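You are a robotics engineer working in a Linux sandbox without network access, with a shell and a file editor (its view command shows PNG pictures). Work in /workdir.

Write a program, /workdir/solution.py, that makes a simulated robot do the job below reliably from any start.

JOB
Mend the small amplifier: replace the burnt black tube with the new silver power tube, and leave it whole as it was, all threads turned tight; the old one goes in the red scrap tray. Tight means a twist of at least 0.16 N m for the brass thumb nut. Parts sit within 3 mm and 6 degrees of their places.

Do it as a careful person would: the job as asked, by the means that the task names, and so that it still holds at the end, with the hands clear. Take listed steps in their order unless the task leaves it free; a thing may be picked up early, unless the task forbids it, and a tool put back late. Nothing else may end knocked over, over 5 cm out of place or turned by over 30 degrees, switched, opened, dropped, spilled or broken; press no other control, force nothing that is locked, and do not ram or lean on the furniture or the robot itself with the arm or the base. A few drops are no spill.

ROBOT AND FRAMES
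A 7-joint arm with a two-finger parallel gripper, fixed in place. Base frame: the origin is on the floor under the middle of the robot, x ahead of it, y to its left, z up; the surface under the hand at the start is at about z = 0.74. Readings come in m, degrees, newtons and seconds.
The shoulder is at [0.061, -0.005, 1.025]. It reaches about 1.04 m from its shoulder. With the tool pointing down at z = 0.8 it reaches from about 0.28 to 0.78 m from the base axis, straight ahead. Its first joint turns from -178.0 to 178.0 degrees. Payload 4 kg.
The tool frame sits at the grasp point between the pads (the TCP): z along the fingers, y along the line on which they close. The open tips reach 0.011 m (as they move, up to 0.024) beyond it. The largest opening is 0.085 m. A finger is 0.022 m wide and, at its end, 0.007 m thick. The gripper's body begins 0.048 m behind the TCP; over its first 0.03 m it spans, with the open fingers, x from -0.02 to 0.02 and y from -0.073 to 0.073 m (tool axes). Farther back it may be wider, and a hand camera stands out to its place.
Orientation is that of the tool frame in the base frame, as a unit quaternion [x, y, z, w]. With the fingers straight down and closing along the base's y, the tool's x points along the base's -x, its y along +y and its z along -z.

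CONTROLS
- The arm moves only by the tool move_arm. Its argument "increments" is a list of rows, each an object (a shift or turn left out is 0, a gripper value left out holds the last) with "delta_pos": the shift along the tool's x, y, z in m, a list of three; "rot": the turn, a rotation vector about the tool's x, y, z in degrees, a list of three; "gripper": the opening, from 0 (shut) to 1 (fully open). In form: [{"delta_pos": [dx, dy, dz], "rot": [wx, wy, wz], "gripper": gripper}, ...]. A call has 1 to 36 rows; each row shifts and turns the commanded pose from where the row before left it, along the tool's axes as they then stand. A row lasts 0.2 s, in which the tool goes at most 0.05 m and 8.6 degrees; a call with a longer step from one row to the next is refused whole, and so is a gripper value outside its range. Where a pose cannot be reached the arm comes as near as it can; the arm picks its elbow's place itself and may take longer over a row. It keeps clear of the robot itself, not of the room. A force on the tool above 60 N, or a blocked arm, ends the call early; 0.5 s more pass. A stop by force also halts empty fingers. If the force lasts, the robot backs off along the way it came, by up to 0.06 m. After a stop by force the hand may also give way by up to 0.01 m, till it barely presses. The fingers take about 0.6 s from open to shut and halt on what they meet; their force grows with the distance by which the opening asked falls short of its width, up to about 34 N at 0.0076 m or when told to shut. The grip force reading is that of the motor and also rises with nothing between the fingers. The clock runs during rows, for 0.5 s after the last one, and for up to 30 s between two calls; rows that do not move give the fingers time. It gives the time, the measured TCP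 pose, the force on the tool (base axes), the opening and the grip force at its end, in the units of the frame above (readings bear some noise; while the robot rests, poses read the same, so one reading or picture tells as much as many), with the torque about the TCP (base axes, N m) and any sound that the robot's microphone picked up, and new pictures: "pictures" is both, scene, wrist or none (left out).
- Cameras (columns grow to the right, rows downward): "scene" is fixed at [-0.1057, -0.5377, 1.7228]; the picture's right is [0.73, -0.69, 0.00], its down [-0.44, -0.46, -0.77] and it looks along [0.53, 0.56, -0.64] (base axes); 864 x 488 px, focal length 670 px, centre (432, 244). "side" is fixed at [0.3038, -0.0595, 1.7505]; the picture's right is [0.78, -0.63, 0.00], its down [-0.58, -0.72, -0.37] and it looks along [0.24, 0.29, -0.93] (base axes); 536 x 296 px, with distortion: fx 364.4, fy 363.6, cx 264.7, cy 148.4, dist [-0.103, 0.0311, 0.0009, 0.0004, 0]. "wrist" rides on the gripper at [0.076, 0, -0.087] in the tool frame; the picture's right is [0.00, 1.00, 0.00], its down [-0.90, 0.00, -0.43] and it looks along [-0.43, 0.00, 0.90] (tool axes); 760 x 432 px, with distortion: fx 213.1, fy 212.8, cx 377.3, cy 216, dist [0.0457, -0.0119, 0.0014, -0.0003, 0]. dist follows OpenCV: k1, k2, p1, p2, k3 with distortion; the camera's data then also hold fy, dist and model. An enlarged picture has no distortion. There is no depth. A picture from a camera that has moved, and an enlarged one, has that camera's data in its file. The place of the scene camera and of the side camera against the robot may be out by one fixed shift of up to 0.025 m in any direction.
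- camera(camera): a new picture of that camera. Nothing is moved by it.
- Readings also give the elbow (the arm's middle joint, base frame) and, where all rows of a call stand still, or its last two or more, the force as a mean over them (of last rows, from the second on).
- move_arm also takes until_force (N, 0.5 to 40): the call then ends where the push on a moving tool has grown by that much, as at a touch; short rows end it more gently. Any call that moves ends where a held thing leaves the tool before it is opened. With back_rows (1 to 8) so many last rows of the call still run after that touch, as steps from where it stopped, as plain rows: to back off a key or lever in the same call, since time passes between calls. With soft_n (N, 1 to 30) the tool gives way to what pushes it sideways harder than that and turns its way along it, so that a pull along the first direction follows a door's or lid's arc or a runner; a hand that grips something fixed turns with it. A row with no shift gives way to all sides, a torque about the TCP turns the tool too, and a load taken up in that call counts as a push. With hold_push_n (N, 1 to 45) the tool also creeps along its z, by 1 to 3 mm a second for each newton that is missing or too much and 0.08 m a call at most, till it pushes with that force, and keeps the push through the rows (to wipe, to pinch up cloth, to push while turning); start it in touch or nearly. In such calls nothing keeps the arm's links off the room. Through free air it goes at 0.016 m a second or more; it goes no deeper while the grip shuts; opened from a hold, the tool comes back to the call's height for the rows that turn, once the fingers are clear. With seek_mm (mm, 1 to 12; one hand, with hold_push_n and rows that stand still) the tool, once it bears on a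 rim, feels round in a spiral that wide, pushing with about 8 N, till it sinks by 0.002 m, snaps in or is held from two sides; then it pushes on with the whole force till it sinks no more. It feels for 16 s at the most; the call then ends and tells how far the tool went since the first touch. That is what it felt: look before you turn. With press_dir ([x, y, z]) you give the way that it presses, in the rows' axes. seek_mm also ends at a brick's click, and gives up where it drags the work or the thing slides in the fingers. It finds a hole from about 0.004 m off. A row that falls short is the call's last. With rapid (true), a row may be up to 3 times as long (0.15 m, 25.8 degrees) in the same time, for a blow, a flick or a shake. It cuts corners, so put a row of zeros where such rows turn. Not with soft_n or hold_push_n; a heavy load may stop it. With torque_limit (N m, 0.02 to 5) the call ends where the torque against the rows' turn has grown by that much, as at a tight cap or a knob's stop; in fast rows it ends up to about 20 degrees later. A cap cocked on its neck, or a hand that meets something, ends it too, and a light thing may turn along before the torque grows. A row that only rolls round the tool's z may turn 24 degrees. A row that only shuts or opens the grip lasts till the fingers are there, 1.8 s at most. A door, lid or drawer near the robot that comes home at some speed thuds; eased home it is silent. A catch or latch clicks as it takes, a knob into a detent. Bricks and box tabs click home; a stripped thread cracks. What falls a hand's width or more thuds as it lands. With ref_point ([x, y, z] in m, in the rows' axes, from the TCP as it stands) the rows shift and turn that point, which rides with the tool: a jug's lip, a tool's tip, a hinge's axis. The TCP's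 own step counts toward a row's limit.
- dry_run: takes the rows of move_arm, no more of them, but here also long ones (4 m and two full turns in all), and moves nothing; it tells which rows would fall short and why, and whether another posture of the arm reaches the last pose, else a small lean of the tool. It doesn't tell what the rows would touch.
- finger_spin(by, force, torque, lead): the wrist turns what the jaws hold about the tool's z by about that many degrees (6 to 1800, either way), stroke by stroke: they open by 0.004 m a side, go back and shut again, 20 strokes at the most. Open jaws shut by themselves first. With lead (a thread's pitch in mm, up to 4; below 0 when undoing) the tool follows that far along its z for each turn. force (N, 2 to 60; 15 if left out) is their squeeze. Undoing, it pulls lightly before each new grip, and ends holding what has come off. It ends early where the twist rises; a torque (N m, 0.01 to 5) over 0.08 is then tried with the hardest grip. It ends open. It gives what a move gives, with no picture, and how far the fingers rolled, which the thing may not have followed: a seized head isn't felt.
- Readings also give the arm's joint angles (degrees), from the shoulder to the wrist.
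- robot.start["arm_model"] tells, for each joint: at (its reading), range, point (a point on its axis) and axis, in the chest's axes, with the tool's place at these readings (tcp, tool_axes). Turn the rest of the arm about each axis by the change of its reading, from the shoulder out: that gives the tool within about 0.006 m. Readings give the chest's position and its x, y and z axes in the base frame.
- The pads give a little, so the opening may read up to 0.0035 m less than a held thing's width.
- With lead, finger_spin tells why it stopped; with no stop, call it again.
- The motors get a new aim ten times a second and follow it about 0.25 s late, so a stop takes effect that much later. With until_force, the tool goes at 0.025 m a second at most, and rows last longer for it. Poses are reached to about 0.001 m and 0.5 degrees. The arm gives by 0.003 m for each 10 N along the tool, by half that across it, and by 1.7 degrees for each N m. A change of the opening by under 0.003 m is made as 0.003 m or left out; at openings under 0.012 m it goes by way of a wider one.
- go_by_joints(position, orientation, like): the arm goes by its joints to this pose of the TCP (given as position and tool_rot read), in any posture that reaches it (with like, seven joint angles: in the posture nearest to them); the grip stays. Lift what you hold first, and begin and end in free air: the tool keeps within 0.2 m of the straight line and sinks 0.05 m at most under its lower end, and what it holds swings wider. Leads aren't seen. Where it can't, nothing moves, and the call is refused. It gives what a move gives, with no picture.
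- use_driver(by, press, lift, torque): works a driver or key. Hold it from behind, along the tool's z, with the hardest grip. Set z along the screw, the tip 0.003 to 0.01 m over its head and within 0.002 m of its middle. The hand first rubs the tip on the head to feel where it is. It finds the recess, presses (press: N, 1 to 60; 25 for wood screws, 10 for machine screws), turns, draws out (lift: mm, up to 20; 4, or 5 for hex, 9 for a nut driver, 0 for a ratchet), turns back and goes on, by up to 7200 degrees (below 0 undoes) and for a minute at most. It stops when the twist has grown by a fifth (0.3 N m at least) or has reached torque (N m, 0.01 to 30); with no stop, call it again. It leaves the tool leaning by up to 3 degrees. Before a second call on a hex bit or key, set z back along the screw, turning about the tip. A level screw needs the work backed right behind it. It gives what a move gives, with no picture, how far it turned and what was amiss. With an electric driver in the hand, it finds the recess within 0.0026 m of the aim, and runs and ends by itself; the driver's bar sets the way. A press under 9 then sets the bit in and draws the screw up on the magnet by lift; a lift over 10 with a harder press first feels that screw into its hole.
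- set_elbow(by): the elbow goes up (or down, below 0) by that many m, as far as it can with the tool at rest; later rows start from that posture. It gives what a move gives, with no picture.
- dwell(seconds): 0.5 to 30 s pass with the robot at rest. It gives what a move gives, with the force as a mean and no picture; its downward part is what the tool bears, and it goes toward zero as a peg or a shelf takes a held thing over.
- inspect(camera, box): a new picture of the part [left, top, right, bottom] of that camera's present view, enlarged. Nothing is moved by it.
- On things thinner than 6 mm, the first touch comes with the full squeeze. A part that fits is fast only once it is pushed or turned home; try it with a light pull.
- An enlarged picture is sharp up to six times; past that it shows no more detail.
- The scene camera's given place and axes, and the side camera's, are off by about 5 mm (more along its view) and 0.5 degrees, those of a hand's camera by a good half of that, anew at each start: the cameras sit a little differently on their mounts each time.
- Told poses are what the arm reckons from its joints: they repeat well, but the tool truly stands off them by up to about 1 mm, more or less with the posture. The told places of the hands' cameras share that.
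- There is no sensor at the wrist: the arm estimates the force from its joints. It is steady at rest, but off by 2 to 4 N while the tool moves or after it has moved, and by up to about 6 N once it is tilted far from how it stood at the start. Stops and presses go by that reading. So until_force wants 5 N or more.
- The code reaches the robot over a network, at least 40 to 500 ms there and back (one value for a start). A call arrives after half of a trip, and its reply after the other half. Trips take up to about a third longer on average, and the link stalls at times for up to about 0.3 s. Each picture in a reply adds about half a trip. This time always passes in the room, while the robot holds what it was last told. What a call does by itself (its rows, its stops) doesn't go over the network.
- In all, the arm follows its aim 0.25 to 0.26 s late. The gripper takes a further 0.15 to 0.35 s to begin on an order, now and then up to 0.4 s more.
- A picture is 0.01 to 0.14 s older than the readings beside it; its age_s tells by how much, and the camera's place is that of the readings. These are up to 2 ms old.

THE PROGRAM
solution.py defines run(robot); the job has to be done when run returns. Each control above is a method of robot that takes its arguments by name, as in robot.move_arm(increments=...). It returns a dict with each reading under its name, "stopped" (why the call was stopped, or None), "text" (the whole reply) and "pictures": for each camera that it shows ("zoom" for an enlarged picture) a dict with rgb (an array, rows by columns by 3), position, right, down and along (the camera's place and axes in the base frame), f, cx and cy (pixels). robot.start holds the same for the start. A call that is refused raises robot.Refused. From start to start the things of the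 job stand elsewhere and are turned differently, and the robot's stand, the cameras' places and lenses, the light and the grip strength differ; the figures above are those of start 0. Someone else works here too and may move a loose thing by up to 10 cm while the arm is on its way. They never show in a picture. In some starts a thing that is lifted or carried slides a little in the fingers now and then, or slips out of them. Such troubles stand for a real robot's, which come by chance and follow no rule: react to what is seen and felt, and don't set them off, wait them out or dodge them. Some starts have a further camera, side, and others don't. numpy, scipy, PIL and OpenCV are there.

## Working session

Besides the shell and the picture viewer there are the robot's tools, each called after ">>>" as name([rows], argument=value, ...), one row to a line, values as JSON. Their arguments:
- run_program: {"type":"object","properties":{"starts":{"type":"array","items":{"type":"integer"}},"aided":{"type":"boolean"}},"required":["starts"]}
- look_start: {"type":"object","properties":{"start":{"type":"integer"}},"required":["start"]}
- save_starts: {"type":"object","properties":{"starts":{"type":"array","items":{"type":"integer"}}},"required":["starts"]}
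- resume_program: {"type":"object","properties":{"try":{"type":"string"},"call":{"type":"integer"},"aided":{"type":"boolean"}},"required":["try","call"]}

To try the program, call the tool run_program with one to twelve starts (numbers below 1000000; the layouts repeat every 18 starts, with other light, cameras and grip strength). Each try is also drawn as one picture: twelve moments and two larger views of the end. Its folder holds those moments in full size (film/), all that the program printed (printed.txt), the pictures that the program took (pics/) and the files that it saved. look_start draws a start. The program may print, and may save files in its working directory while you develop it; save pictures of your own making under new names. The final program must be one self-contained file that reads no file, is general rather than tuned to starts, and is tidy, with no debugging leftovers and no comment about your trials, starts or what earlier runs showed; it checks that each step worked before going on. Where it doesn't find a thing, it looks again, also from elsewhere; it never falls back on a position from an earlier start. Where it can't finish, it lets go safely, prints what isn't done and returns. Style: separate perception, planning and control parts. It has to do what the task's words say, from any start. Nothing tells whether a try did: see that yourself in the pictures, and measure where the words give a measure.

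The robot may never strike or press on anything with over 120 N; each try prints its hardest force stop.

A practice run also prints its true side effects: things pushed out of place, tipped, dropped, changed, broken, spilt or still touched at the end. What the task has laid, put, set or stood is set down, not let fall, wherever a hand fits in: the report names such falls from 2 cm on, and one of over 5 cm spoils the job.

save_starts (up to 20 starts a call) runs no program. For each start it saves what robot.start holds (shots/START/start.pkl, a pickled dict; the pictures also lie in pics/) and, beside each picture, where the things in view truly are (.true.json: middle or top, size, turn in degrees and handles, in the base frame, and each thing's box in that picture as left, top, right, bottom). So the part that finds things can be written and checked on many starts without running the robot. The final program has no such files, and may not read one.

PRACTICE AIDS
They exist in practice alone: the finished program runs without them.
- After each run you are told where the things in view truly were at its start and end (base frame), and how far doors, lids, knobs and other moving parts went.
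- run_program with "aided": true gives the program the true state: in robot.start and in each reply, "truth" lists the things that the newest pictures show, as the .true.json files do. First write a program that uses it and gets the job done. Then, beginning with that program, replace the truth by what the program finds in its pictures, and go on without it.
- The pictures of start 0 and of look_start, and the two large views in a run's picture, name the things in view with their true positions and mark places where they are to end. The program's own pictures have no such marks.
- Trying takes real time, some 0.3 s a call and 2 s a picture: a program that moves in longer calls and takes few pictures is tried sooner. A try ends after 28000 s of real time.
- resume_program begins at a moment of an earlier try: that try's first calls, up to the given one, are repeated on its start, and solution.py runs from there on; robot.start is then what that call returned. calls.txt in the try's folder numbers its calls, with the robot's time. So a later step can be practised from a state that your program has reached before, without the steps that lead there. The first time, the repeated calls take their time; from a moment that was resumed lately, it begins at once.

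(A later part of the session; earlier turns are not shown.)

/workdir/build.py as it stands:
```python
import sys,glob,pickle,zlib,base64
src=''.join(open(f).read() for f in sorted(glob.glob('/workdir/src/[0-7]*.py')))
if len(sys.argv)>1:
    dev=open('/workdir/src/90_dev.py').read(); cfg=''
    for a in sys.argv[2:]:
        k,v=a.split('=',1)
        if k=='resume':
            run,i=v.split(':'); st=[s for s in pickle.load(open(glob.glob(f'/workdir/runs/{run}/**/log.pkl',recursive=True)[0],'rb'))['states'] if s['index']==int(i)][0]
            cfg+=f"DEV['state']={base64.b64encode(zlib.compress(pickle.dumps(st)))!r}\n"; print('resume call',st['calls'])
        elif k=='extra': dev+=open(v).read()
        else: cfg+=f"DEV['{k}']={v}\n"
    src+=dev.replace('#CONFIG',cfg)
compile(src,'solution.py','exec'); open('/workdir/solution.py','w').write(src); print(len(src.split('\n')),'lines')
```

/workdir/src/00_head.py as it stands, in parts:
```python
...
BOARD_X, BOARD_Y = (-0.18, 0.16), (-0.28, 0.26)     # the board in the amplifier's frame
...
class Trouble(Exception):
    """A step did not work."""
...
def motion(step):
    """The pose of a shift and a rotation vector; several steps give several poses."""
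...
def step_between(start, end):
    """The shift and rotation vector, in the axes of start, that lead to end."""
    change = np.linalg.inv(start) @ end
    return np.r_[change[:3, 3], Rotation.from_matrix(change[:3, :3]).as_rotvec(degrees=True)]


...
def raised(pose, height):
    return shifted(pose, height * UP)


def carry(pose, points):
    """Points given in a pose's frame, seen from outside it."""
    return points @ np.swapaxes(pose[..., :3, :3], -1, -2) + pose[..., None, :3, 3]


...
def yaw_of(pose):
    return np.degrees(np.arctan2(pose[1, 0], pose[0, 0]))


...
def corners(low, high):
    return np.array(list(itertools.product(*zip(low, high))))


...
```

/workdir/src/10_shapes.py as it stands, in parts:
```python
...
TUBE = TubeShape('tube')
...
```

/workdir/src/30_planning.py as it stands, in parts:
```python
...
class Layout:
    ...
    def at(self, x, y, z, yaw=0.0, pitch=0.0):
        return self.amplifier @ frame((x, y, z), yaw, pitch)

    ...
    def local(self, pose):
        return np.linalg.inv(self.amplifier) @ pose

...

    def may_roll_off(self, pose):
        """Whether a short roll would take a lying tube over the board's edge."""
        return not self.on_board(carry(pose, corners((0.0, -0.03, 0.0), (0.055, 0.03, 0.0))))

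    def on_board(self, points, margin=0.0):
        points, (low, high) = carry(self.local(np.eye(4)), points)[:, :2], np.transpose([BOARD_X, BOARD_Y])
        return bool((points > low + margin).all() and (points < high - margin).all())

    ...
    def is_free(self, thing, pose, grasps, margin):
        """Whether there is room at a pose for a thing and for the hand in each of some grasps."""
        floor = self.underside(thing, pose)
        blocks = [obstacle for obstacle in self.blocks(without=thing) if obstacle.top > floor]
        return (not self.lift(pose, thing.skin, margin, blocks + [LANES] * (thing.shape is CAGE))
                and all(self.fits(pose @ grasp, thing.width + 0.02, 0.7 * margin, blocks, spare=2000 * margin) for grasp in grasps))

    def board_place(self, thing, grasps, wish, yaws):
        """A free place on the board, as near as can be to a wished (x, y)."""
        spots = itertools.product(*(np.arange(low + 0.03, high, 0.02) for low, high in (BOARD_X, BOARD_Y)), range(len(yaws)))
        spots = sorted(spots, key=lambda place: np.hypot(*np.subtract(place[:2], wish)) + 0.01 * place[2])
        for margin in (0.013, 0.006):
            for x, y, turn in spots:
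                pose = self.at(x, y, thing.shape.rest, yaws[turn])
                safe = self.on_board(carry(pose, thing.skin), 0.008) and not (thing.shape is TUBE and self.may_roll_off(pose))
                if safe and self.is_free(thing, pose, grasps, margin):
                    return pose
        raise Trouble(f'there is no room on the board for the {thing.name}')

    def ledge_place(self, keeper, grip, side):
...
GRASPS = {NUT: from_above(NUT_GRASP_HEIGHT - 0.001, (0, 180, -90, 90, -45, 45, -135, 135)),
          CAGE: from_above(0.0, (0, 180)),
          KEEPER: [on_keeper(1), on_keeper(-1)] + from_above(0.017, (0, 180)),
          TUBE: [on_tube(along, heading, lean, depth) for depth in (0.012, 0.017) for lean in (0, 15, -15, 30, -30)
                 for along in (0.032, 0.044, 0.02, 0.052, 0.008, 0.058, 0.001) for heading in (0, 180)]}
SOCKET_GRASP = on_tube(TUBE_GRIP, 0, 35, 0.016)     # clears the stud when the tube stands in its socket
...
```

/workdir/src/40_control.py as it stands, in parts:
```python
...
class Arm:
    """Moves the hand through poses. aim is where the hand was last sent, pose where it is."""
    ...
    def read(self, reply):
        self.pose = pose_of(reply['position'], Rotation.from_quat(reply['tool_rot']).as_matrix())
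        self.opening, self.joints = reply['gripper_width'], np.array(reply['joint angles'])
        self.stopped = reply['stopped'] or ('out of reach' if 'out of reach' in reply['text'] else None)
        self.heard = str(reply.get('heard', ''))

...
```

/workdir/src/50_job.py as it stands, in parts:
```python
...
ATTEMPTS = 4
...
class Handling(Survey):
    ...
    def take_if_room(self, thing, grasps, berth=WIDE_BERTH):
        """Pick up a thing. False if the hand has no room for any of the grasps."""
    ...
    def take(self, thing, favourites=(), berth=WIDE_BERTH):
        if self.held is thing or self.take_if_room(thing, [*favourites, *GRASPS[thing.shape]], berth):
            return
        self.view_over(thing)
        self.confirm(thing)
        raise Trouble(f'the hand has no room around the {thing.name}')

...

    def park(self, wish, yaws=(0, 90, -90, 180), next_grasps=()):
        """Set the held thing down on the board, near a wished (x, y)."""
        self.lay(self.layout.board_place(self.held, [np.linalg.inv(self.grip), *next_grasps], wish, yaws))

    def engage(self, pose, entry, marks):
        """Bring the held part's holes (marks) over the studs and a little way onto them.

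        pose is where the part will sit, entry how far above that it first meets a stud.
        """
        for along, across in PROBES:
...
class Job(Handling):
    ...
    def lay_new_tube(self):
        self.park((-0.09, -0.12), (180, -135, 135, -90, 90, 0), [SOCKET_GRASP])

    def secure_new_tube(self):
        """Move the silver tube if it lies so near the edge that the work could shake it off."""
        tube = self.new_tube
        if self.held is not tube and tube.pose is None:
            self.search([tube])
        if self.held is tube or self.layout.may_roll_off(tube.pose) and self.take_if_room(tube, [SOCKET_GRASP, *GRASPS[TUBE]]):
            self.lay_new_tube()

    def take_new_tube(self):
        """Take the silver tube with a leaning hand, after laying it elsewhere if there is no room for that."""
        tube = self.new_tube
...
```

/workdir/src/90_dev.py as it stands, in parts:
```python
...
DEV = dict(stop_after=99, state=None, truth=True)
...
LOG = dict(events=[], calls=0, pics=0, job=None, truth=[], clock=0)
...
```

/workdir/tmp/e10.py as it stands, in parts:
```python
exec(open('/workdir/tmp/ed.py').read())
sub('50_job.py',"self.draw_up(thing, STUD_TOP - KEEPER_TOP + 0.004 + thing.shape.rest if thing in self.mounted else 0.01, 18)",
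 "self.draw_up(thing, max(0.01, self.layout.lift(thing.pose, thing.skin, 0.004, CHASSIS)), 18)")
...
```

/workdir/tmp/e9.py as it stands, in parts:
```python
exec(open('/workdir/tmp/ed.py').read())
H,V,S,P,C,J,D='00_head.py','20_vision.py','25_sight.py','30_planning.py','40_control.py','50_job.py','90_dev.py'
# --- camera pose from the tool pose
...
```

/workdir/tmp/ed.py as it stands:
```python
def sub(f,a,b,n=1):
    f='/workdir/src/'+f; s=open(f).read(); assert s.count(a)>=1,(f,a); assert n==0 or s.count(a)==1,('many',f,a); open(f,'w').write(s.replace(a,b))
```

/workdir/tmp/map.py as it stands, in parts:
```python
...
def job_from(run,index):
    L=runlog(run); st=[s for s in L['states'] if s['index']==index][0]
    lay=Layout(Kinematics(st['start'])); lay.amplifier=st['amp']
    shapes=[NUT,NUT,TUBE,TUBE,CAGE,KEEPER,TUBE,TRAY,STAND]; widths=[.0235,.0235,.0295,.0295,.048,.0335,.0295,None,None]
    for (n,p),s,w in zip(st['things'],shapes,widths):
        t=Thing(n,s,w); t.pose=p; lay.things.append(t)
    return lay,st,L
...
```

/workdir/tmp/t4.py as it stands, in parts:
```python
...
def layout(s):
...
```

```bash
cd /workdir; cat > tmp/e11.py <<'EOF'
exec(open('/workdir/tmp/ed.py').read())
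sub('30_planning.py','''    def may_roll_off(self, pose):
        """Whether a short roll would take a lying tube over the board's edge."""
        return not self.on_board(carry(pose, corners((0.0, -0.03, 0.0), (0.055, 0.03, 0.0))))
''','''    def may_roll_off(self, pose, way=0.03):
        """Whether a short roll would take a lying tube over the board's edge."""
        return not self.on_board(carry(pose, corners((0.0, -way, 0.0), (0.055, way, 0.0))))
''')
sub('30_planning.py','''        """A free place on the board, as near as can be to a wished (x, y)."""''','''        """A free place on the board, as near as can be to a wished (x, y); or None."""''')
sub('30_planning.py','''        for margin in (0.013, 0.006):
            for x, y, turn in spots:
                pose = self.at(x, y, thing.shape.rest, yaws[turn])
                safe = self.on_board(carry(pose, thing.skin), 0.008) and not (thing.shape is TUBE and self.may_roll_off(pose))
                if safe and self.is_free(thing, pose, grasps, margin):
                    return pose
        raise Trouble(f'there is no room on the board for the {thing.name}')
''','''        poses = [self.at(x, y, thing.shape.rest, yaws[turn]) for x, y, turn in spots]
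        safe = [pose for pose in poses
                if self.on_board(carry(pose, thing.skin), 0.008) and not (thing.shape is TUBE and self.may_roll_off(pose))]
        return next((pose for margin in (0.013, 0.006) for pose in safe if self.is_free(thing, pose, grasps, margin)), None)
''')
sub('30_planning.py','''    def may_roll_off(self, pose, way=0.03):''','''    def may_roll_off(self, pose):''')
sub('30_planning.py','''corners((0.0, -way, 0.0), (0.055, way, 0.0))''','''corners((0.0, -0.03, 0.0), (0.055, 0.03, 0.0))''')
sub('50_job.py','''    def park(self, wish, yaws=(0, 90, -90, 180), next_grasps=()):
        """Set the held thing down on the board, near a wished (x, y)."""
        self.lay(self.layout.board_place(self.held, [np.linalg.inv(self.grip), *next_grasps], wish, yaws))
''','''    def park(self, wish, yaws=(0, 90, -90, 180), next_grasps=()):
        """Set the held thing down on the board near a wished (x, y), with room for the first of some grasps that allows it."""
        grasp = np.linalg.inv(self.grip)
        for next_grasp in (*next_grasps, grasp):
            pose = self.layout.board_place(self.held, [next_grasp, grasp], wish, yaws)
            if pose is not None:
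                return self.lay(pose)
        raise Trouble(f'there is no room on the board for the {self.held.name}')
''')
sub('50_job.py','''        self.park((-0.09, -0.12), (180, -135, 135, -90, 90, 0), [SOCKET_GRASP])
''','''        self.park((-0.09, -0.12), (180, -135, 135, -150, 150, -120, 120, -90, 90, -45, 45, 0), [SOCKET_GRASP, GRASPS[TUBE][0]])
''')
sub('50_job.py','''        tube = self.new_tube
        if self.held is tube or not self.take_if_room(tube, [SOCKET_GRASP]):
            self.take(tube)
            self.lay_new_tube()
            if not self.take_if_room(tube, [SOCKET_GRASP]):
                raise Trouble(f'the {tube.name} cannot be taken so that it goes in')
''','''        tube = self.new_tube
        for _ in range(ATTEMPTS):
            if self.held is not tube and self.take_if_room(tube, [SOCKET_GRASP]):
                return
            self.take(tube)
            self.lay_new_tube()
        raise Trouble(f'the {tube.name} cannot be taken so that it goes in')
''')
EOF
python3 tmp/e11.py
cat > tmp/t8.py <<'EOF'
import sys; argv=sys.argv; sys.argv=sys.argv[:1]
exec(open('/workdir/tmp/map.py').read())
import re,os
from multiprocessing import Pool
YAWS=(180, -135, 135, -150, 150, -120, 120, -90, 90, -45, 45, 0)
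def loc(L,p): q=L.local(p); return f"({q[0,3]*1000:.0f},{q[1,3]*1000:.0f},{yaw_of(q):.0f})"
def state(layout):
    for d in sorted(glob.glob('/workdir/runs/0[12]*_start*'),reverse=True):
        n=int(d.split('start')[1]); r=int(d.split('/')[-1][:3])
        if n%18!=layout or r==19: continue
        try:
            lay,st,L=job_from(d.split('/')[-1],10 if r>=20 else 9)
            if len(lay.things)==9 and lay.things[3].pose is not None: return d.split('/')[-1],lay
        except Exception as e: pass
def plan(lay,new):
    out=loc(lay,new.pose)
    for k in range(4):
        if lay.grasp(new,[SOCKET_GRASP])[0] is not None: return out+' OK'
        g,o=lay.grasp(new,GRASPS[TUBE])
        if g is None: return out+' NOGRASP'
        for i,ng in enumerate((SOCKET_GRASP,GRASPS[TUBE][0],g)):
            p=lay.board_place(new,[ng,g],(-.09,-.12),YAWS)
            if p is not None: break
        else: return out+' NOPLACE'
        new.pose=p; out+=f' >{i}'+loc(lay,p)
    return out+' LOOP'
def one(s):
    r=state(s)
    if r is None: return f'{s} none'
    name,lay=r; new=lay.things[6]; rng=np.random.default_rng(s); outs=[]
    p0=new.pose
    for k in range(int(argv[1])):
        t0=time.time()
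        if k:
            while True:
                p=lay.at(rng.uniform(-.17,.1),rng.uniform(-.27,.05),.016,rng.uniform(-180,180))
                if lay.on_board(carry(p,new.skin)) and lay.is_free(new,p,[],.008): break
            new.pose=p
        outs.append(plan(lay,new)+f' {time.time()-t0:.0f}s')
    return f'{s} {name} '+' | '.join(outs)
if __name__=='__main__':
    for o in Pool(os.cpu_count()).imap(one,range(18)): print(o,flush=True)
EOF
nproc; OMP_NUM_THREADS=1 timeout 570 python3 tmp/t8.py 3
```

```text
2
0 018_start36 (-99,-259,160) >0(30,-190,180) OK 3s | (61,-259,83) OK 0s | (-4,-147,179) >0(30,-190,180) OK 5s
1 020_start37 (-32,-238,173) >0(-110,-110,-135) OK 2s | (-163,-29,14) >0(-110,-110,-135) OK 1s | (-48,-227,-35) >0(-110,-110,-135) OK 1s
2 018_start38 (-136,-203,71) >0(-110,-90,-90) OK 21s | (-145,-78,82) OK 0s | (-115,13,65) >0(110,-170,-135) OK 10s
3 020_start39 (129,191,-179) OK 0s | (-147,-194,108) >0(130,190,180) OK 16s | (-41,-219,84) OK 0s
4 020_start40 (-129,17,-78) OK 0s | (-148,-76,-44) >0(-90,-110,180) OK 1s | (-122,-75,74) OK 0s
5 020_start41 (-139,-59,3) >1(-110,-110,-135) >0(90,230,-135) OK 77s | (58,-144,-3) NOGRASP 3s | (-97,11,-157) >0(90,230,-135) OK 34s
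6 020_start42 (30,184,179) >0(-10,-230,180) OK 20s | (-85,-20,118) >0(130,190,180) OK 15s | (-99,36,-105) OK 0s
7 020_start43 (-87,-63,151) >0(-90,-130,150) OK 2s | (-160,-105,-12) >0(-110,-110,-135) OK 21s | (-118,-49,-108) OK 0s
8 020_start44 (-152,-174,28) >0(-90,-130,150) OK 2s | (-41,-193,-87) >0(-90,-130,150) OK 2s | (-165,-212,-38) >0(-10,-210,-135) OK 6s
9 020_start45 (-165,-15,-9) >0(-110,-90,-90) OK 22s | (-89,-33,-79) NOGRASP 2s | (-124,-25,62) >0(-70,-110,180) OK 14s
10 020_start28 (15,-173,-136) OK 0s | (88,-204,118) >0(10,-170,-135) OK 3s | (82,-224,88) >0(10,-170,-135) OK 3s
11 017_start11 (-129,-220,-54) >0(-110,-110,-135) OK 16s | (-135,-110,37) >0(-90,-110,150) OK 2s | (-75,-81,-95) >0(-90,-110,150) OK 2s
12 020_start48 (129,-170,-134) OK 0s | (-102,33,-112) >0(130,-170,-135) OK 10s | (65,-139,-101) >0(130,-170,-135) OK 11s
13 018_start31 (-125,-129,-15) >0(-110,-110,-135) OK 16s | (-110,-94,80) >0(-90,-90,-135) OK 2s | (30,-167,-153) >0(-90,-90,-135) OK 2s
14 020_start14 (29,190,-179) >0(-110,-110,-135) OK 16s | (-124,-8,59) >0(-90,-30,180) OK 3s | (-150,-19,106) >0(-90,-50,180) OK 2s
15 018_start33 (-43,-191,-48) >0(-90,-110,180) OK 2s | (-100,-55,-153) >0(-90,-110,180) OK 2s | (-113,-55,83) >0(-90,-110,180) OK 2s
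16 020_start34 (135,-174,-135) OK 0s | (-76,-71,-172) >0(-90,-50,180) OK 2s | (-133,-147,97) OK 0s
17 018_start35 (-121,6,-46) >0(130,-190,180) OK 10s | (58,-218,21) >0(130,-190,180) OK 9s | (-166,-189,37) OK 0s
```

```bash
cd /workdir; for d in runs/01[4-8]_start* runs/020_start*; do s=$(grep -h SUMMARY $d/printed.txt | cut -c9-260); if echo "$s" | grep -q -i "slid\|thud\|moved\|[0-9]:"; then echo "${d#runs/} $s"; fi; done; grep -h -B1 "left the tool" runs/0*/printed.txt | grep -v TEXT | cut -c1-105 | head -40
```

```text
015_start1 ['9:the silver tube did not go home', 'FINISHED'] ['slide right nut@119', 'moved power tube@132', 'slide right nut@321'] t 973.4 calls 439 burnt -1
015_start2 ['FINISHED'] ['slide right nut@119', 'moved power tube@132', 'slide right nut@285'] t 877.5 calls 399 burnt -1
015_start26 ['12:the fingers lost the right nut', '12:the fingers lost the right nut', '12:the fingers lost the right nut', '12:the fingers lost the right nut', 'GAVE UP'] ['slide right nut@119', 'moved power tube@132', 'slide keeper bar@155', 'slide right nut@278
015_start3 ['9:the silver tube did not go home', 'FINISHED'] ['slide right nut@119', 'moved power tube@132', 'slide silver tube@224', 'slide right nut@327'] t 970.4 calls 456 burnt -1
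016_start10 ['FINISHED'] ['moved power tube@77', 'slide right nut@139', 'moved power tube@152', 'slide right nut@299'] t 977.6 calls 438 burnt -1
016_start11 ['9:the silver tube did not go home', '9:the silver tube did not go home', '9:the silver tube did not go home', '9:the silver tube did not go home', 'GAVE UP'] ['slide right nut@139', 'moved power tube@152'] t 723.1 calls 324 burnt -1
016_start12 ['FINISHED'] ['slide right nut@139', 'moved power tube@152', 'slide right nut@282'] t 825.5 calls 414 burnt -1
016_start13 ['FINISHED'] ['slide right nut@139', 'moved power tube@152', 'slide right nut@304'] t 893.6 calls 435 burnt -1
016_start14 ['9:the silver tube cannot be taken so that it goes in', '9:the silver tube cannot be taken so that it goes in', '9:the silver tube cannot be taken so that it goes in', '9:the silver tube cannot be taken so that it goes in', 'GAVE UP'] ['slide right nu
016_start26 ['8:the scrap tray does not stay in one place', '8:the scrap tray does not stay in one place', '8:the scrap tray does not stay in one place', '8:the scrap tray does not stay in one place', 'GAVE UP'] ['slide right nut@139', 'moved power tube@152', 'sli
016_start28 ['FINISHED'] ['moved power tube@77', 'slide right nut@139', 'moved power tube@152', 'slide right nut@308'] t 944.5 calls 440 burnt -1
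016_start29 ['FINISHED'] ['slide right nut@139', 'moved power tube@152', 'slide cage@154', 'slide keeper bar@171', 'slide keeper bar@249', 'slide cage@271', 'slide right nut@296'] t 1010.8 calls 430 burnt -1
016_start30 ['FINISHED'] ['slide right nut@139', 'moved power tube@152', 'slide silver tube@205', 'slide right nut@276', 'slide right nut@286', 'slide left nut@358'] t 825.0 calls 408 burnt -1
016_start31 ['7:the keeper bar did not come to rest in its place', '9:the silver tube did not go home', '9:the silver tube cannot be taken so that it goes in', '9:the silver tube did not go home', '9:the silver tube cannot be taken so that it goes in', 'GAVE UP'] 
016_start32 ['FINISHED'] ['slide right nut@139', 'moved power tube@152', 'slide right nut@294'] t 1033.4 calls 425 burnt -1
016_start8 ['FINISHED'] ['slide right nut@139', 'moved power tube@152', 'slide right nut@297'] t 908.1 calls 428 burnt -1
018_start14 ['11:the arm was stopped: stopped in row 5: the held thing left the tool; t', '12:the arm was stopped: stopped in row 1: the held thing left the tool; t', 'FINISHED'] ['pop@190', 'snap@238'] t 924.7 calls 470 burnt -1
018_start26 ['FINISHED'] ['slide keeper bar@177', 'pop@190', 'snap@241'] t 837.5 calls 437 burnt -1
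018_start31 ['9:the arm was stopped: stopped in row 5: the held thing left the tool; t', 'FINISHED'] ['pop@191', 'snap@255'] t 1013.5 calls 451 burnt -1
018_start33 ['5:the cage did not come up', 'FINISHED'] ['pop@201', 'snap@249'] t 959.7 calls 443 burnt -1
018_start34 ['5:the cage did not come up', '9:the silver tube was not found', '9:the silver tube was not found', '9:the silver tube was not found', '9:the silver tube was not found', 'GAVE UP'] ['crash@28', 'moved power tube@77', 'slide cage@169', 'pop@201'] t 702
018_start37 ['9:the silver tube did not find its socket', 'FINISHED'] ['pop@192', 'snap@271'] t 1054.7 calls 476 burnt -1
020_start14 ['FINISHED'] ['slide keeper bar@194', 'pop@207', 'snap@260'] t 923.2 calls 455 burnt -1
020_start41 ['10:there is no room on the board for the silver tube', '10:there is no room on the board for the silver tube', '10:there is no room on the board for the silver tube', '10:there is no room on the board for the silver tube', 'GAVE UP'] ['pop@190'] t 52
020_start44 ['FINISHED'] ['pop@190', 'slide silver tube@216', 'snap@241', 'slide right nut@318', 'slide left nut@390'] t 849.7 calls 441 burnt -1
    <149> find_in_fingers keeper bar s=1.32 [ -0.9  -0.2 165.2] yaw -90.0 el -0.3 moved [ 1.1 -0.5  0.   
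  [150] move_arm 14  t=359 p=[-68.3   5.6 183.8] h=-90.2 l=-0.3 w=0.0 F=[ 5.4  0.8 -0.8] Tz=0.06 j=[ 28  
take off the keeper bar: the arm was stopped: stopped in row 6: the held thing left the tool; the command
--
    <162> find_in_fingers keeper bar s=1.45 [-109.2    3.9   17.8] yaw 111.5 el 0.0 moved [ 0.5  0.5  0. 
  [163] move_arm 27  t=385 p=[-118.4    6.8   89.4] h=178.6 l=0.1 w=0.0 F=[2.4 0.4 1.4] Tz=0.04 j=[34 41 
take off the keeper bar: the arm was stopped: stopped in row 13: the held thing left the tool; the comman
--
                                                                                                         
SUMMARY ['6:the arm was stopped: stopped in row 6: the held thing left the tool; t', '6:the arm was stopp
--
    <150> find_in_fingers keeper bar s=1.32 [  1.3   0.1 165.2] yaw -90.0 el 0.2 moved [-0.1  0.9  0.   0
  [151] move_arm 14  t=394 p=[-46.9   3.4 192.3] h=-90.0 l=-0.3 w=5.3 F=[1.2 1.  0.9] Tz=-0.05 j=[-69  33
take off the keeper bar: the arm was stopped: stopped in row 5: the held thing left the tool; the command
--
                                                                                                         
SUMMARY ['6:the arm was stopped: stopped in row 5: the held thing left the tool; t', '6:the fingers did n
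--
  [124] dwell 0  t=300 p=[-50.4 149.7  36.5] h=-90.3 l=-2.4 w=0.0 F=[ 1.4 -0.2  5.2] Tz=-0.1 j=[ 15  39  
  [125] move_arm 20  t=301 p=[-51.8 149.5  93. ] h=-90.2 l=-2.4 w=0.0 F=[ 0.4 -2.6 -0.5] Tz=-0.16 j=[ 14 
take off the right nut: the arm was stopped: stopped in row 3: the held thing left the tool; the commande
--
                                                                                                         
SUMMARY ['4:the right nut did not come to rest in its place', '4:the arm was stopped: stopped in row 3: t
--
  [66] set_elbow 0 {'by': 0.3} t=176 p=[  0.3  58.2 183.6] h=-61.8 l=0.1 w=23.5 F=[-0.8  1.1 -0.7] Tz=0.0
  [67] move_arm 14  t=180 p=[ 10.1 149.6  45.4] h=-89.7 l=0.1 w=0.0 F=[0.2 0.3 0.1] Tz=0.18 j=[-30  64  -
take off the left nut: the arm was stopped: stopped in row 14: the held thing left the tool; the commande
--
    <423> find_in_fingers nut s=1.25 [  8.4 150.3  19.7] yaw -90.0 el -0.0 moved [ 1.1 -0.8  0.   0.  -0.
  [424] move_arm 14  t=888 p=[  9.1 151.3 128.6] h=-90.0 l=-0.3 w=0.0 F=[ 0.5  1.2 -0.3] Tz=0.01 j=[-31  
tighten the left nut: the arm was stopped: stopped in row 5: the held thing left the tool; the commanded 
--
                                                                                                         
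SUMMARY ['3:the arm was stopped: stopped in row 14: the held thing left the tool; ', '13:the arm was stop
--
    <275> find_in_fingers cage s=0.88 [-127.5  170.3  102.4] yaw -90.4 el -0.0 moved [-0.   0.8  0.   0. 
  [276] move_arm 19  t=528 p=[-121.5  141.4  149.1] h=-90.4 l=0.1 w=5.9 F=[-0.7 -0.1  0.5] Tz=-0.08 j=[-4
put back the cage: the arm was stopped: stopped in row 5: the held thing left the tool; the commanded pos
--
```

```bash
cd /workdir; cat > exp/drop.py <<'EOF'

# ---- drop harness ----
_H = dict(armed=None, done=set(), rng=None)
_shut = Arm.shut
def _shut2(self):
    _shut(self)
    if _H['rng'] is None: _H['rng'] = np.random.default_rng(int(abs(self.robot.start['pictures']['wrist']['rgb'].astype(int).sum())) + DEV.get('seed', 0))
    step = LOG['step']
    if step in DEV['drops'] and step not in _H['done'] and _H['armed'] is None:
        lo, hi = DEV.get('way', (0.02, 0.1))
        _H['armed'] = (self.pose[:3, 3].copy(), _H['rng'].uniform(lo, hi), step)
Arm.shut = _shut2
_release = Arm.release
def _release2(self, o):
    _H['armed'] = None; _release(self, o)
Arm.release = _release2
_follow = Arm.follow
def _follow2(self, poses, pace=0.035, turn=8.0, **options):
    if _H['armed'] and not any(np.isscalar(p) for p in poses):
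        origin, way, step = _H['armed']; last = self.aim
        for i, p in enumerate(poses):
            for share in np.linspace(0, 1, 30):
                q = last @ motion(step_between(last, p) * share)
                if np.linalg.norm(q[:3, 3] - origin) > way:
                    _H['armed'] = None; _H['done'].add(step)
                    _follow(self, [*poses[:i], q], pace, turn, **options)
                    _follow(self, [self.opening + 0.008]); self.robot.dwell(seconds=0.6); _follow(self, [self.opening + 0.0]); 
                    _follow(self, [raised(self.aim, 0.03)]); _follow(self, [0.0]); self.aim = self.pose
                    LOG.setdefault('notes', []).append(f'DROP{step}:{way * 1000:.0f}mm@{LOG["calls"]}'); print('   !!DROP', step, way)
                    raise Trouble('dropped')
            last = p
    return _follow(self, poses, pace, turn, **options)
Arm.follow = _follow2
EOF
cat > tmp/e12.py <<'EOF'
exec(open('/workdir/tmp/ed.py').read())
sub('30_planning.py','''        spots = itertools.product(*(np.arange(low + 0.03, high, 0.02) for low, high in (BOARD_X, BOARD_Y)), range(len(yaws)))
        spots = sorted(spots, key=lambda place: np.hypot(*np.subtract(place[:2], wish)) + 0.01 * place[2])
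        poses = [self.at(x, y, thing.shape.rest, yaws[turn]) for x, y, turn in spots]
        safe = [pose for pose in poses
                if self.on_board(carry(pose, thing.skin), 0.008) and not (thing.shape is TUBE and self.may_roll_off(pose))]
        return next((pose for margin in (0.013, 0.006) for pose in safe if self.is_free(thing, pose, grasps, margin)), None)
''','''        spots = itertools.product(*(np.arange(low + 0.03, high, 0.02) for low, high in (BOARD_X, BOARD_Y)))
        options = [(np.hypot(x - wish[0], y - wish[1]) + 0.01 * rank - 30 * margin, x, y, yaw, margin)
                   for x, y in spots for rank, yaw in enumerate(yaws) for margin in (0.013, 0.006)]
        for _, x, y, yaw, margin in sorted(options):
            pose = self.at(x, y, thing.shape.rest, yaw)
            safe = self.on_board(carry(pose, thing.skin), 0.008) and not (thing.shape is TUBE and self.may_roll_off(pose))
            if safe and self.is_free(thing, pose, grasps, margin):
                return pose
        return None
''')
EOF
python3 tmp/e12.py; OMP_NUM_THREADS=1 timeout 570 python3 tmp/t8.py 1; python3 build.py dev extra=exp/drop.py "drops=(8,9)" stop_after=9
```

```text
0 018_start36 (-99,-259,160) >0(30,-190,180) OK 4s
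1 020_start37 (-32,-238,173) >0(-110,-110,-135) OK 0s
2 018_start38 (-136,-203,71) >0(-110,-90,-90) OK 26s
3 020_start39 (129,191,-179) OK 0s
4 020_start40 (-129,17,-78) OK 0s
5 020_start41 (-139,-59,3) >1(-110,-110,-135) >0(90,230,-135) OK 97s
6 020_start42 (30,184,179) >0(-10,-230,180) OK 26s
7 020_start43 (-87,-63,151) >0(-90,-130,150) OK 1s
8 020_start44 (-152,-174,28) >0(-90,-130,150) OK 1s
9 020_start45 (-165,-15,-9) >0(-110,-90,-90) OK 21s
10 020_start28 (15,-173,-136) OK 0s
11 017_start11 (-129,-220,-54) >0(-110,-110,-135) OK 12s
12 020_start48 (129,-170,-134) OK 0s
13 018_start31 (-125,-129,-15) >0(-110,-110,-135) OK 12s
14 020_start14 (29,190,-179) >0(-110,-110,-135) OK 11s
15 018_start33 (-43,-191,-48) >0(-90,-110,180) OK 0s
16 020_start34 (135,-174,-135) OK 0s
17 018_start35 (-121,6,-46) >0(130,-190,180) OK 10s
1873 lines
```

>>> run_program(starts=[49,50,51,52,53,54,55,56,57,58], aided=true)

```text
start 49: the program ran to its end; ended at 528 s after 236 calls; force stops 0; side effects: none; picture: runs/021_start49/film.png
truly, at the start (base frame, m): tube cage middle [0.465, -0.501, 0.843], turned -135.0 degrees; silver power tube middle [0.3, -0.529, 0.763], turned -60.0 degrees; brass thumb nut middle [0.506, -0.46, 0.895], turned -135.0 degrees; brass thumb nut middle [0.424, -0.542, 0.895], turned -135.0 degrees; scrap top [0.262, -0.666, 0.751], turned 133.0 degrees
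truly, at the end (base frame, m): tube keeper bar middle [0.591, -0.359, 0.751], turned 135.0 degrees; tube cage middle [0.494, -0.288, 0.793], turned -135.0 degrees; silver power tube middle [0.483, -0.482, 0.84], turned -135.0 degrees; silver power tube middle [0.304, -0.527, 0.763], turned 25.0 degrees; brass thumb nut middle [0.515, -0.269, 0.845], turned -120.0 degrees; brass thumb nut middle [0.476, -0.307, 0.845], turned -106.0 degrees; burnt black tube middle [0.447, -0.519, 0.842], turned -134.0 degrees; scrap top [0.262, -0.666, 0.751], turned 133.0 degrees; red scrap tray middle [0.262, -0.666, 0.762], turned 133.0 degrees; blue job board middle [0.451, -0.501, 0.75], turned -135.0 degrees; amplifier chassis middle [0.481, -0.517, 0.823], turned -135.0 degrees; wooden care kit middle [0.14, -0.776, 0.755], turned -135.0 degrees; amplifier leaflet middle [0.649, -0.698, 0.873], turned -135.0 degrees; fret wax bottle middle [0.607, -0.218, 0.766], turned -135.0 degrees
                                                                                                                                                                                                                                                                                                                                                                                                                                                                                                                                                                                                                                                                                                                                                                                                                                                                                                                                                                                                                                                                                                                                                                                                                                                                                                                                                                                                                                                              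                                                                                                                                                                                                                                                                                                                                                                                                                                                                                                                                                                                                                                                                                                                                                                                                                                                            
SUMMARY ['8:dropped', '9:dropped', '9:the hand has no room around the black tube', '9:the hand has no room around the black tube', '9:the hand has no room around the black tube', 'GAVE UP'] ['DROP8:54mm@181', 'pop@208', 'DROP9:56mm@214'] t 527.9 calls 236 burnt -1

start 50: the program ran to its end; ended at 460 s after 210 calls; force stops 0; side effects: none; picture: runs/021_start50/film.png
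truly, at the start (base frame, m): tube cage middle [0.501, -0.465, 0.843], turned -135.0 degrees; silver power tube middle [0.265, -0.477, 0.762], turned -4.0 degrees; brass thumb nut middle [0.542, -0.424, 0.895], turned -135.0 degrees; brass thumb nut middle [0.46, -0.506, 0.895], turned -135.0 degrees; scrap top [0.336, -0.63, 0.751], turned -125.0 degrees
truly, at the end (base frame, m): tube keeper bar middle [0.522, -0.392, 0.801], turned -158.0 degrees; tube cage middle [0.53, -0.252, 0.793], turned -135.0 degrees; silver power tube middle [0.519, -0.447, 0.84], turned -135.0 degrees; silver power tube middle [0.342, -0.474, 0.762], turned 112.0 degrees; brass thumb nut middle [0.55, -0.233, 0.845], turned -120.0 degrees; brass thumb nut middle [0.511, -0.272, 0.845], turned -114.0 degrees; burnt black tube middle [0.482, -0.484, 0.84], turned -135.0 degrees; scrap top [0.336, -0.63, 0.751], turned -125.0 degrees; amplifier chassis middle [0.517, -0.481, 0.823], turned -135.0 degrees; blue job board middle [0.487, -0.465, 0.75], turned -135.0 degrees; fretboard oil bottle middle [0.695, -0.235, 0.78], turned -135.0 degrees; fret wax bottle middle [0.642, -0.182, 0.766], turned -135.0 degrees; string cleaner bottle middle [0.745, -0.285, 0.782], turned -135.0 degrees; guitar polish bottle middle [0.798, -0.338, 0.79], turned -135.0 degrees; red scrap tray middle [0.336, -0.63, 0.762], turned -125.0 degrees; amplifier leaflet middle [0.684, -0.663, 0.873], turned -135.0 degrees
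                                                                                                                                                                                                                                                                                                                                                                                                                                                                                                                                                                                                                                                                                                                                                                                                                                                                                                                                                                                                                                                                                                                                                                                                                                                                                                                                                                                                                                                                                                                                                                                                                                                                                                                                                                                                                                                                                                                                                                                                                                                                                                                                                                                                                                                                                                                                                                    
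SUMMARY ['8:dropped', '8:the hand has no room around the keeper bar', '8:the hand has no room around the keeper bar', '8:the hand has no room around the keeper bar', 'GAVE UP'] ['DROP8:79mm@198'] t 459.8 calls 210 burnt -1

start 51: the program ran to its end; ended at 488 s after 193 calls; force stops 0; side effects: none; picture: runs/021_start51/film.png
truly, at the start (base frame, m): tube cage middle [0.683, 0.025, 0.843], turned -90.0 degrees; silver power tube middle [0.661, -0.19, 0.763], turned -49.0 degrees; brass thumb nut middle [0.683, 0.083, 0.895], turned -90.0 degrees; brass thumb nut middle [0.683, -0.033, 0.895], turned -90.0 degrees; scrap top [0.743, -0.185, 0.751], turned -90.0 degrees
truly, at the end (base frame, m): tube keeper bar middle [0.593, 0.097, 0.751], turned -102.0 degrees; tube cage middle [0.554, 0.194, 0.793], turned -90.0 degrees; silver power tube middle [0.683, 0.05, 0.84], turned -90.0 degrees; silver power tube middle [0.657, -0.194, 0.763], turned -134.0 degrees; brass thumb nut middle [0.554, 0.222, 0.845], turned -76.0 degrees; brass thumb nut middle [0.554, 0.166, 0.845], turned -75.0 degrees; burnt black tube middle [0.683, -0.002, 0.84], turned -90.0 degrees; scrap top [0.743, -0.185, 0.751], turned -90.0 degrees; blue job board middle [0.673, 0.015, 0.75], turned -90.0 degrees; amplifier chassis middle [0.705, 0.024, 0.823], turned -90.0 degrees; fret wax bottle middle [0.583, 0.325, 0.766], turned -90.0 degrees; fretboard oil bottle middle [0.658, 0.325, 0.78], turned -90.0 degrees; string cleaner bottle middle [0.728, 0.325, 0.782], turned -90.0 degrees; guitar polish bottle middle [0.803, 0.325, 0.79], turned -90.0 degrees; red scrap tray middle [0.743, -0.185, 0.762], turned -90.0 degrees; amplifier leaflet middle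 [0.953, 0.015, 0.873], turned -90.0 degrees
                                                                                                                                                                                                                                                                                                                                                                                                                                                                                                                                                                                                                                                                                                                                                                                                                                                                                                                                                                                                                                                                                                                                                                                                                                                                                                                                                                                                                                                                                                                                                                                                                                                                                                                                                                                                                                                                                                                                                                                                                                                                                                                                                                                                                                                                                                                                                                    
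SUMMARY ['8:dropped', '8:the hand has no room around the keeper bar', '8:the hand has no room around the keeper bar', '8:the hand has no room around the keeper bar', 'GAVE UP'] ['DROP8:68mm@181'] t 487.9 calls 193 burnt -1

start 52: the program ran to its end; ended at 443 s after 210 calls; force stops 0; side effects: none; picture: runs/021_start52/film.png
truly, at the start (base frame, m): tube cage middle [0.633, -0.025, 0.843], turned -90.0 degrees; silver power tube middle [0.472, -0.224, 0.763], turned 117.0 degrees; brass thumb nut middle [0.633, 0.033, 0.895], turned -90.0 degrees; brass thumb nut middle [0.633, -0.083, 0.895], turned -90.0 degrees; scrap top [0.633, -0.258, 0.751], turned -34.0 degrees
truly, at the end (base frame, m): tube keeper bar middle [0.604, 0.042, 0.801], turned 174.0 degrees; tube cage middle [0.502, 0.145, 0.793], turned -90.0 degrees; silver power tube middle [0.633, 0.001, 0.84], turned -90.0 degrees; silver power tube middle [0.738, -0.213, 0.763], turned 141.0 degrees; brass thumb nut middle [0.501, 0.175, 0.845], turned -73.0 degrees; brass thumb nut middle [0.502, 0.118, 0.845], turned -69.0 degrees; burnt black tube middle [0.633, -0.051, 0.84], turned -90.0 degrees; scrap top [0.633, -0.258, 0.751], turned -34.0 degrees; amplifier chassis middle [0.655, -0.025, 0.823], turned -90.0 degrees; blue job board middle [0.623, -0.035, 0.75], turned -90.0 degrees; fretboard oil bottle middle [0.608, 0.275, 0.78], turned -90.0 degrees; fret wax bottle middle [0.533, 0.275, 0.766], turned -90.0 degrees; string cleaner bottle middle [0.678, 0.275, 0.782], turned -90.0 degrees; guitar polish bottle middle [0.753, 0.275, 0.79], turned -90.0 degrees; red scrap tray middle [0.633, -0.258, 0.762], turned -34.0 degrees; amplifier leaflet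 middle [0.903, -0.035, 0.873], turned -90.0 degrees
                                                                                                                                                                                                                                                                                                                                                                                                                                                                                                                                                                                                                                                                                                                                                                                                                                                                                                                                                                                                                                                                                                                                                                                                                                                                                                                                                                                                                                                                                                                                                                                                                                                                                                                                                                                                                                                                                                                                                                                                                                                                                                                                                                                                                                                                                                                                                                    
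SUMMARY ['8:dropped', '8:the hand has no room around the keeper bar', '8:the hand has no room around the keeper bar', '8:the hand has no room around the keeper bar', 'GAVE UP'] ['DROP8:55mm@198'] t 443.3 calls 210 burnt -1

start 53: the program ran to its end; ended at 457 s after 193 calls; force stops 0; side effects: none; picture: runs/021_start53/film.png
truly, at the start (base frame, m): tube cage middle [0.633, 0.075, 0.843], turned -90.0 degrees; silver power tube middle [0.532, 0.059, 0.763], turned -46.0 degrees; brass thumb nut middle [0.633, 0.133, 0.895], turned -90.0 degrees; brass thumb nut middle [0.633, 0.017, 0.895], turned -90.0 degrees; scrap top [0.625, -0.141, 0.751], turned 91.0 degrees
truly, at the end (base frame, m): tube keeper bar middle [0.544, 0.152, 0.751], turned -104.0 degrees; tube cage middle [0.505, 0.246, 0.793], turned -90.0 degrees; silver power tube middle [0.633, 0.101, 0.84], turned -90.0 degrees; silver power tube middle [0.528, 0.055, 0.763], turned -131.0 degrees; brass thumb nut middle [0.506, 0.274, 0.845], turned -86.0 degrees; brass thumb nut middle [0.505, 0.218, 0.845], turned -76.0 degrees; burnt black tube middle [0.633, 0.049, 0.84], turned -90.0 degrees; scrap top [0.625, -0.141, 0.751], turned 91.0 degrees; blue job board middle [0.623, 0.065, 0.75], turned -90.0 degrees; amplifier chassis middle [0.655, 0.075, 0.823], turned -90.0 degrees; fret wax bottle middle [0.533, 0.375, 0.766], turned -90.0 degrees; fretboard oil bottle middle [0.608, 0.375, 0.78], turned -90.0 degrees; string cleaner bottle middle [0.678, 0.375, 0.782], turned -90.0 degrees; red scrap tray middle [0.625, -0.141, 0.762], turned 91.0 degrees; guitar polish bottle middle [0.753, 0.375, 0.79], turned -90.0 degrees; amplifier leaflet middle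 [0.903, 0.065, 0.873], turned -90.0 degrees
                                                                                                                                                                                                                                                                                                                                                                                                                                                                                                                                                                                                                                                                                                                                                                                                                                                                                                                                                                                                                                                                                                                                                                                                                                                                                                                                                                                                                                                                                                                                                                                                                                                                                                                                                                                                                                                                                                                                                                                                                                                                                                                                                                                                                                                                                                                                                        
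SUMMARY ['8:dropped', '8:the hand has no room around the keeper bar', '8:the hand has no room around the keeper bar', '8:the hand has no room around the keeper bar', 'GAVE UP'] ['thud@177', 'DROP8:68mm@181'] t 456.4 calls 193 burnt -1

start 54: the program ran to its end; ended at 564 s after 225 calls; force stops 0; side effects: none; picture: runs/021_start54/film.png
truly, at the start (base frame, m): tube cage middle [0.583, 0.225, 0.843], turned -90.0 degrees; silver power tube middle [0.455, -0.024, 0.763], turned 160.0 degrees; brass thumb nut middle [0.583, 0.283, 0.895], turned -90.0 degrees; brass thumb nut middle [0.583, 0.167, 0.895], turned -90.0 degrees; scrap top [0.443, 0.16, 0.751], turned 134.0 degrees; red scrap tray middle [0.443, 0.16, 0.762], turned 134.0 degrees
truly, at the end (base frame, m): tube keeper bar middle [0.583, 0.224, 0.879], turned -90.0 degrees; tube cage middle [0.453, 0.395, 0.793], turned -90.0 degrees; silver power tube middle [0.583, 0.251, 0.84], turned -90.0 degrees; silver power tube middle [0.581, 0.04, 0.763], turned 95.0 degrees; brass thumb nut middle [0.453, 0.423, 0.845], turned -101.0 degrees; brass thumb nut middle [0.453, 0.368, 0.845], turned -92.0 degrees; burnt black tube middle [0.583, 0.199, 0.84], turned -90.0 degrees; scrap top [0.443, 0.16, 0.751], turned 134.0 degrees; amplifier chassis middle [0.606, 0.225, 0.823], turned -90.0 degrees; guitar polish bottle middle [0.703, 0.525, 0.79], turned -90.0 degrees; string cleaner bottle middle [0.628, 0.525, 0.782], turned -90.0 degrees; fretboard oil bottle middle [0.558, 0.525, 0.78], turned -90.0 degrees; blue job board middle [0.573, 0.215, 0.75], turned -90.0 degrees; amplifier leaflet middle [0.853, 0.215, 0.873], turned -90.0 degrees; fret wax bottle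 middle [0.483, 0.525, 0.766], turned -90.0 degrees; red scrap tray middle [0.443, 0.16, 0.762], turned 134.0 degrees
                                                                                                                                                                                                                                                                                                                                                                                                                                                                                                                                                                                                                                                                                                                                                                                                                                                                                                                                                                                                                                                                                                                                                                                                                                                                                                                                                                                                                                                                                                                                                                                                                                                                                                                                                                                                                                                                                                                                                                                                                                                                                                                                                                                                                                                                                                                                                                         
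SUMMARY ['8:dropped', '8:the keeper bar was not found', '8:the hand has no room around the keeper bar', '8:the arm was stopped: out of reach', 'GAVE UP'] ['slide cage@175', 'DROP8:46mm@198'] t 564.3 calls 225 burnt -1

start 55: the program ran to its end; ended at 449 s after 193 calls; force stops 0; side effects: none; picture: runs/021_start55/film.png
truly, at the start (base frame, m): tube cage middle [0.571, 0.395, 0.843], turned -45.0 degrees; silver power tube middle [0.692, 0.183, 0.763], turned -141.0 degrees; brass thumb nut middle [0.53, 0.436, 0.895], turned -45.0 degrees; brass thumb nut middle [0.612, 0.354, 0.895], turned -45.0 degrees; scrap top [0.762, 0.289, 0.751], turned -45.0 degrees
truly, at the end (base frame, m): tube keeper bar middle [0.454, 0.379, 0.751], turned -62.0 degrees; tube cage middle [0.36, 0.424, 0.793], turned -45.0 degrees; silver power tube middle [0.553, 0.413, 0.84], turned -45.0 degrees; silver power tube middle [0.688, 0.188, 0.763], turned 134.0 degrees; brass thumb nut middle [0.339, 0.445, 0.845], turned -29.0 degrees; brass thumb nut middle [0.379, 0.404, 0.845], turned -18.0 degrees; burnt black tube middle [0.59, 0.376, 0.84], turned -45.0 degrees; scrap top [0.762, 0.289, 0.751], turned -45.0 degrees; blue job board middle [0.571, 0.381, 0.75], turned -45.0 degrees; amplifier chassis middle [0.587, 0.411, 0.823], turned -45.0 degrees; fret wax bottle middle [0.288, 0.536, 0.766], turned -45.0 degrees; fretboard oil bottle middle [0.341, 0.589, 0.78], turned -45.0 degrees; string cleaner bottle middle [0.391, 0.639, 0.782], turned -45.0 degrees; guitar polish bottle middle [0.444, 0.692, 0.79], turned -45.0 degrees; red scrap tray middle [0.762, 0.289, 0.762], turned -45.0 degrees; amplifier leaflet middle [0.769,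 0.579, 0.873], turned -45.0 degrees
                                                                                                                                                                                                                                                                                                                                                                                                                                                                                                                                                                                                                                                                                                                                                                                                                                                                                                                                                                                                                                                                                                                                                                                                                                                                                                                                                                                                                                                                                                                                                                                                                                                                                                                                                                                                                                                                                                                                                                                                                                                                                                                                                                                                                                                                                                                                                                    
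SUMMARY ['8:dropped', '8:the hand has no room around the keeper bar', '8:the hand has no room around the keeper bar', '8:the hand has no room around the keeper bar', 'GAVE UP'] ['DROP8:74mm@181'] t 449.0 calls 193 burnt -1

start 56: the program ran to its end; ended at 615 s after 250 calls; force stops 0; side effects: none; picture: runs/021_start56/film.png
truly, at the start (base frame, m): tube cage middle [0.633, 0.025, 0.843], turned -90.0 degrees; silver power tube middle [0.506, -0.151, 0.762], turned 155.0 degrees; brass thumb nut middle [0.633, 0.083, 0.895], turned -90.0 degrees; brass thumb nut middle [0.633, -0.033, 0.895], turned -90.0 degrees; scrap top [0.62, -0.2, 0.752], turned 109.0 degrees
truly, at the end (base frame, m): tube keeper bar middle [0.605, 0.13, 0.801], turned -100.0 degrees; tube cage middle [0.503, 0.195, 0.793], turned -90.0 degrees; silver power tube middle [0.633, 0.051, 0.84], turned -90.0 degrees; silver power tube middle [0.506, -0.151, 0.762], turned 155.0 degrees; brass thumb nut middle [0.503, 0.224, 0.845], turned -76.0 degrees; brass thumb nut middle [0.503, 0.166, 0.845], turned -76.0 degrees; burnt black tube middle [0.633, -0.002, 0.842], turned -90.0 degrees; scrap top [0.62, -0.2, 0.752], turned 109.0 degrees; amplifier chassis middle [0.655, 0.025, 0.823], turned -90.0 degrees; blue job board middle [0.623, 0.015, 0.75], turned -90.0 degrees; fret wax bottle middle [0.533, 0.325, 0.766], turned -90.0 degrees; fretboard oil bottle middle [0.608, 0.325, 0.78], turned -90.0 degrees; string cleaner bottle middle [0.678, 0.325, 0.782], turned -90.0 degrees; red scrap tray middle [0.62, -0.2, 0.763], turned 109.0 degrees; guitar polish bottle middle [0.753, 0.325, 0.79], turned -90.0 degrees; amplifier leaflet middle [0.903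, 0.015, 0.873], turned -90.0 degrees
                                                                                                                                                                                                                                                                                                                                                                                                                                                                                                                                                                                                                                                                                                                                                                                                                                                                                                                                                                                                                                                                                                                                                                                                                                                                                                                                                                                                                                                                                                                                                                                                                                                                                                                                                                                                                                                                                                                                                                                                                                                                                                                                                                                                                                                                                                                                                                    
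SUMMARY ['8:dropped', '9:dropped', '9:the black tube was not found', '9:the black tube was not found', '9:the black tube was not found', 'GAVE UP'] ['DROP8:25mm@179', 'pop@204', 'DROP9:48mm@210'] t 614.5 calls 250 burnt -1

start 57: the program ran to its end; ended at 457 s after 213 calls; force stops 0; side effects: none; picture: runs/021_start57/film.png
truly, at the start (base frame, m): tube cage middle [0.465, 0.359, 0.843], turned -45.0 degrees; silver power tube middle [0.435, 0.152, 0.761], turned -36.0 degrees; brass thumb nut middle [0.424, 0.4, 0.895], turned -45.0 degrees; brass thumb nut middle [0.506, 0.318, 0.895], turned -45.0 degrees; scrap top [0.656, 0.253, 0.751], turned -45.0 degrees; amplifier chassis middle [0.481, 0.375, 0.823], turned -45.0 degrees
truly, at the end (base frame, m): tube keeper bar middle [0.401, 0.386, 0.801], turned -134.0 degrees; tube cage middle [0.254, 0.39, 0.793], turned -45.0 degrees; silver power tube middle [0.447, 0.378, 0.84], turned -45.0 degrees; silver power tube middle [0.474, 0.199, 0.762], turned -159.0 degrees; brass thumb nut middle [0.232, 0.411, 0.845], turned -30.0 degrees; brass thumb nut middle [0.273, 0.371, 0.845], turned -22.0 degrees; burnt black tube middle [0.483, 0.341, 0.84], turned -45.0 degrees; scrap top [0.656, 0.253, 0.751], turned -45.0 degrees; amplifier chassis middle [0.481, 0.375, 0.823], turned -45.0 degrees; blue job board middle [0.465, 0.345, 0.75], turned -45.0 degrees; fretboard oil bottle middle [0.235, 0.554, 0.78], turned -45.0 degrees; fret wax bottle middle [0.182, 0.501, 0.766], turned -45.0 degrees; string cleaner bottle middle [0.285, 0.603, 0.782], turned -45.0 degrees; guitar polish bottle middle [0.338, 0.656, 0.79], turned -45.0 degrees; red scrap tray middle [0.656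, 0.253, 0.762], turned -45.0 degrees; amplifier leaflet middle [0.663, 0.543, 0.873], turned -45.0 degrees
                                                                                                                                                                                                                                                                                                                                                                                                                                                                                                                                                                                                                                                                                                                                                                                                                                                                                                                                                                                                                                                                                                                                                                                                                                                                                                                                                                                                                                                                                                                                                                                                                                                                                                                                                                                                                                                                                                                                                                                                                                                                                                                                                                                                                                                                                                                                                                    
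SUMMARY ['8:dropped', '8:the hand has no room around the keeper bar', '8:the hand has no room around the keeper bar', '8:the hand has no room around the keeper bar', 'GAVE UP'] ['DROP8:60mm@201'] t 457.1 calls 213 burnt -1

start 58: the program ran to its end; ended at 542 s after 215 calls; force stops 0; side effects: none; picture: runs/021_start58/film.png
truly, at the start (base frame, m): tube cage middle [0.536, -0.43, 0.843], turned -135.0 degrees; silver power tube middle [0.441, -0.352, 0.763], turned -123.0 degrees; brass thumb nut middle [0.577, -0.389, 0.895], turned -135.0 degrees; brass thumb nut middle [0.495, -0.471, 0.895], turned -135.0 degrees; scrap top [0.349, -0.581, 0.751], turned 29.0 degrees; fret wax bottle middle [0.677, -0.147, 0.766], turned -135.0 degrees
truly, at the end (base frame, m): tube keeper bar middle [0.536, -0.43, 0.879], turned -135.0 degrees; tube cage middle [0.564, -0.218, 0.793], turned -135.0 degrees; silver power tube middle [0.554, -0.411, 0.84], turned -135.0 degrees; silver power tube middle [0.437, -0.349, 0.763], turned 152.0 degrees; brass thumb nut middle [0.584, -0.197, 0.845], turned -122.0 degrees; brass thumb nut middle [0.545, -0.237, 0.845], turned -120.0 degrees; burnt black tube middle [0.518, -0.448, 0.84], turned -135.0 degrees; scrap top [0.349, -0.581, 0.751], turned 29.0 degrees; amplifier chassis middle [0.552, -0.446, 0.823], turned -135.0 degrees; blue job board middle [0.522, -0.43, 0.75], turned -135.0 degrees; fret wax bottle middle [0.677, -0.147, 0.766], turned -135.0 degrees; fretboard oil bottle middle [0.73, -0.2, 0.78], turned -135.0 degrees; string cleaner bottle middle [0.78, -0.249, 0.782], turned -135.0 degrees; red scrap tray middle [0.349, -0.581, 0.762], turned 29.0 degrees; guitar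 polish bottle middle [0.833, -0.302, 0.79], turned -135.0 degrees; amplifier leaflet middle [0.72, -0.628, 0.873], turned -135.0 degrees
                                                                                                                                                                                                                                                                                                                                                                                                                                                                                                                                                                                                                                                                                                                                                                                                                                                                                                                                                                                                                                                                                                                                                                                                                                                                                                                                                                                                                                                                                                                                                                                                                                                                                                                                                                                                                                                                                                                                                                                                                                                                                                                                                                                                                                                                                                                                                      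                                                        
SUMMARY ['8:dropped', '8:the keeper bar was not found', '8:the keeper bar was not found', '8:the keeper bar was not found', 'GAVE UP'] ['DROP8:34mm@181'] t 542.1 calls 215 burnt -1
```

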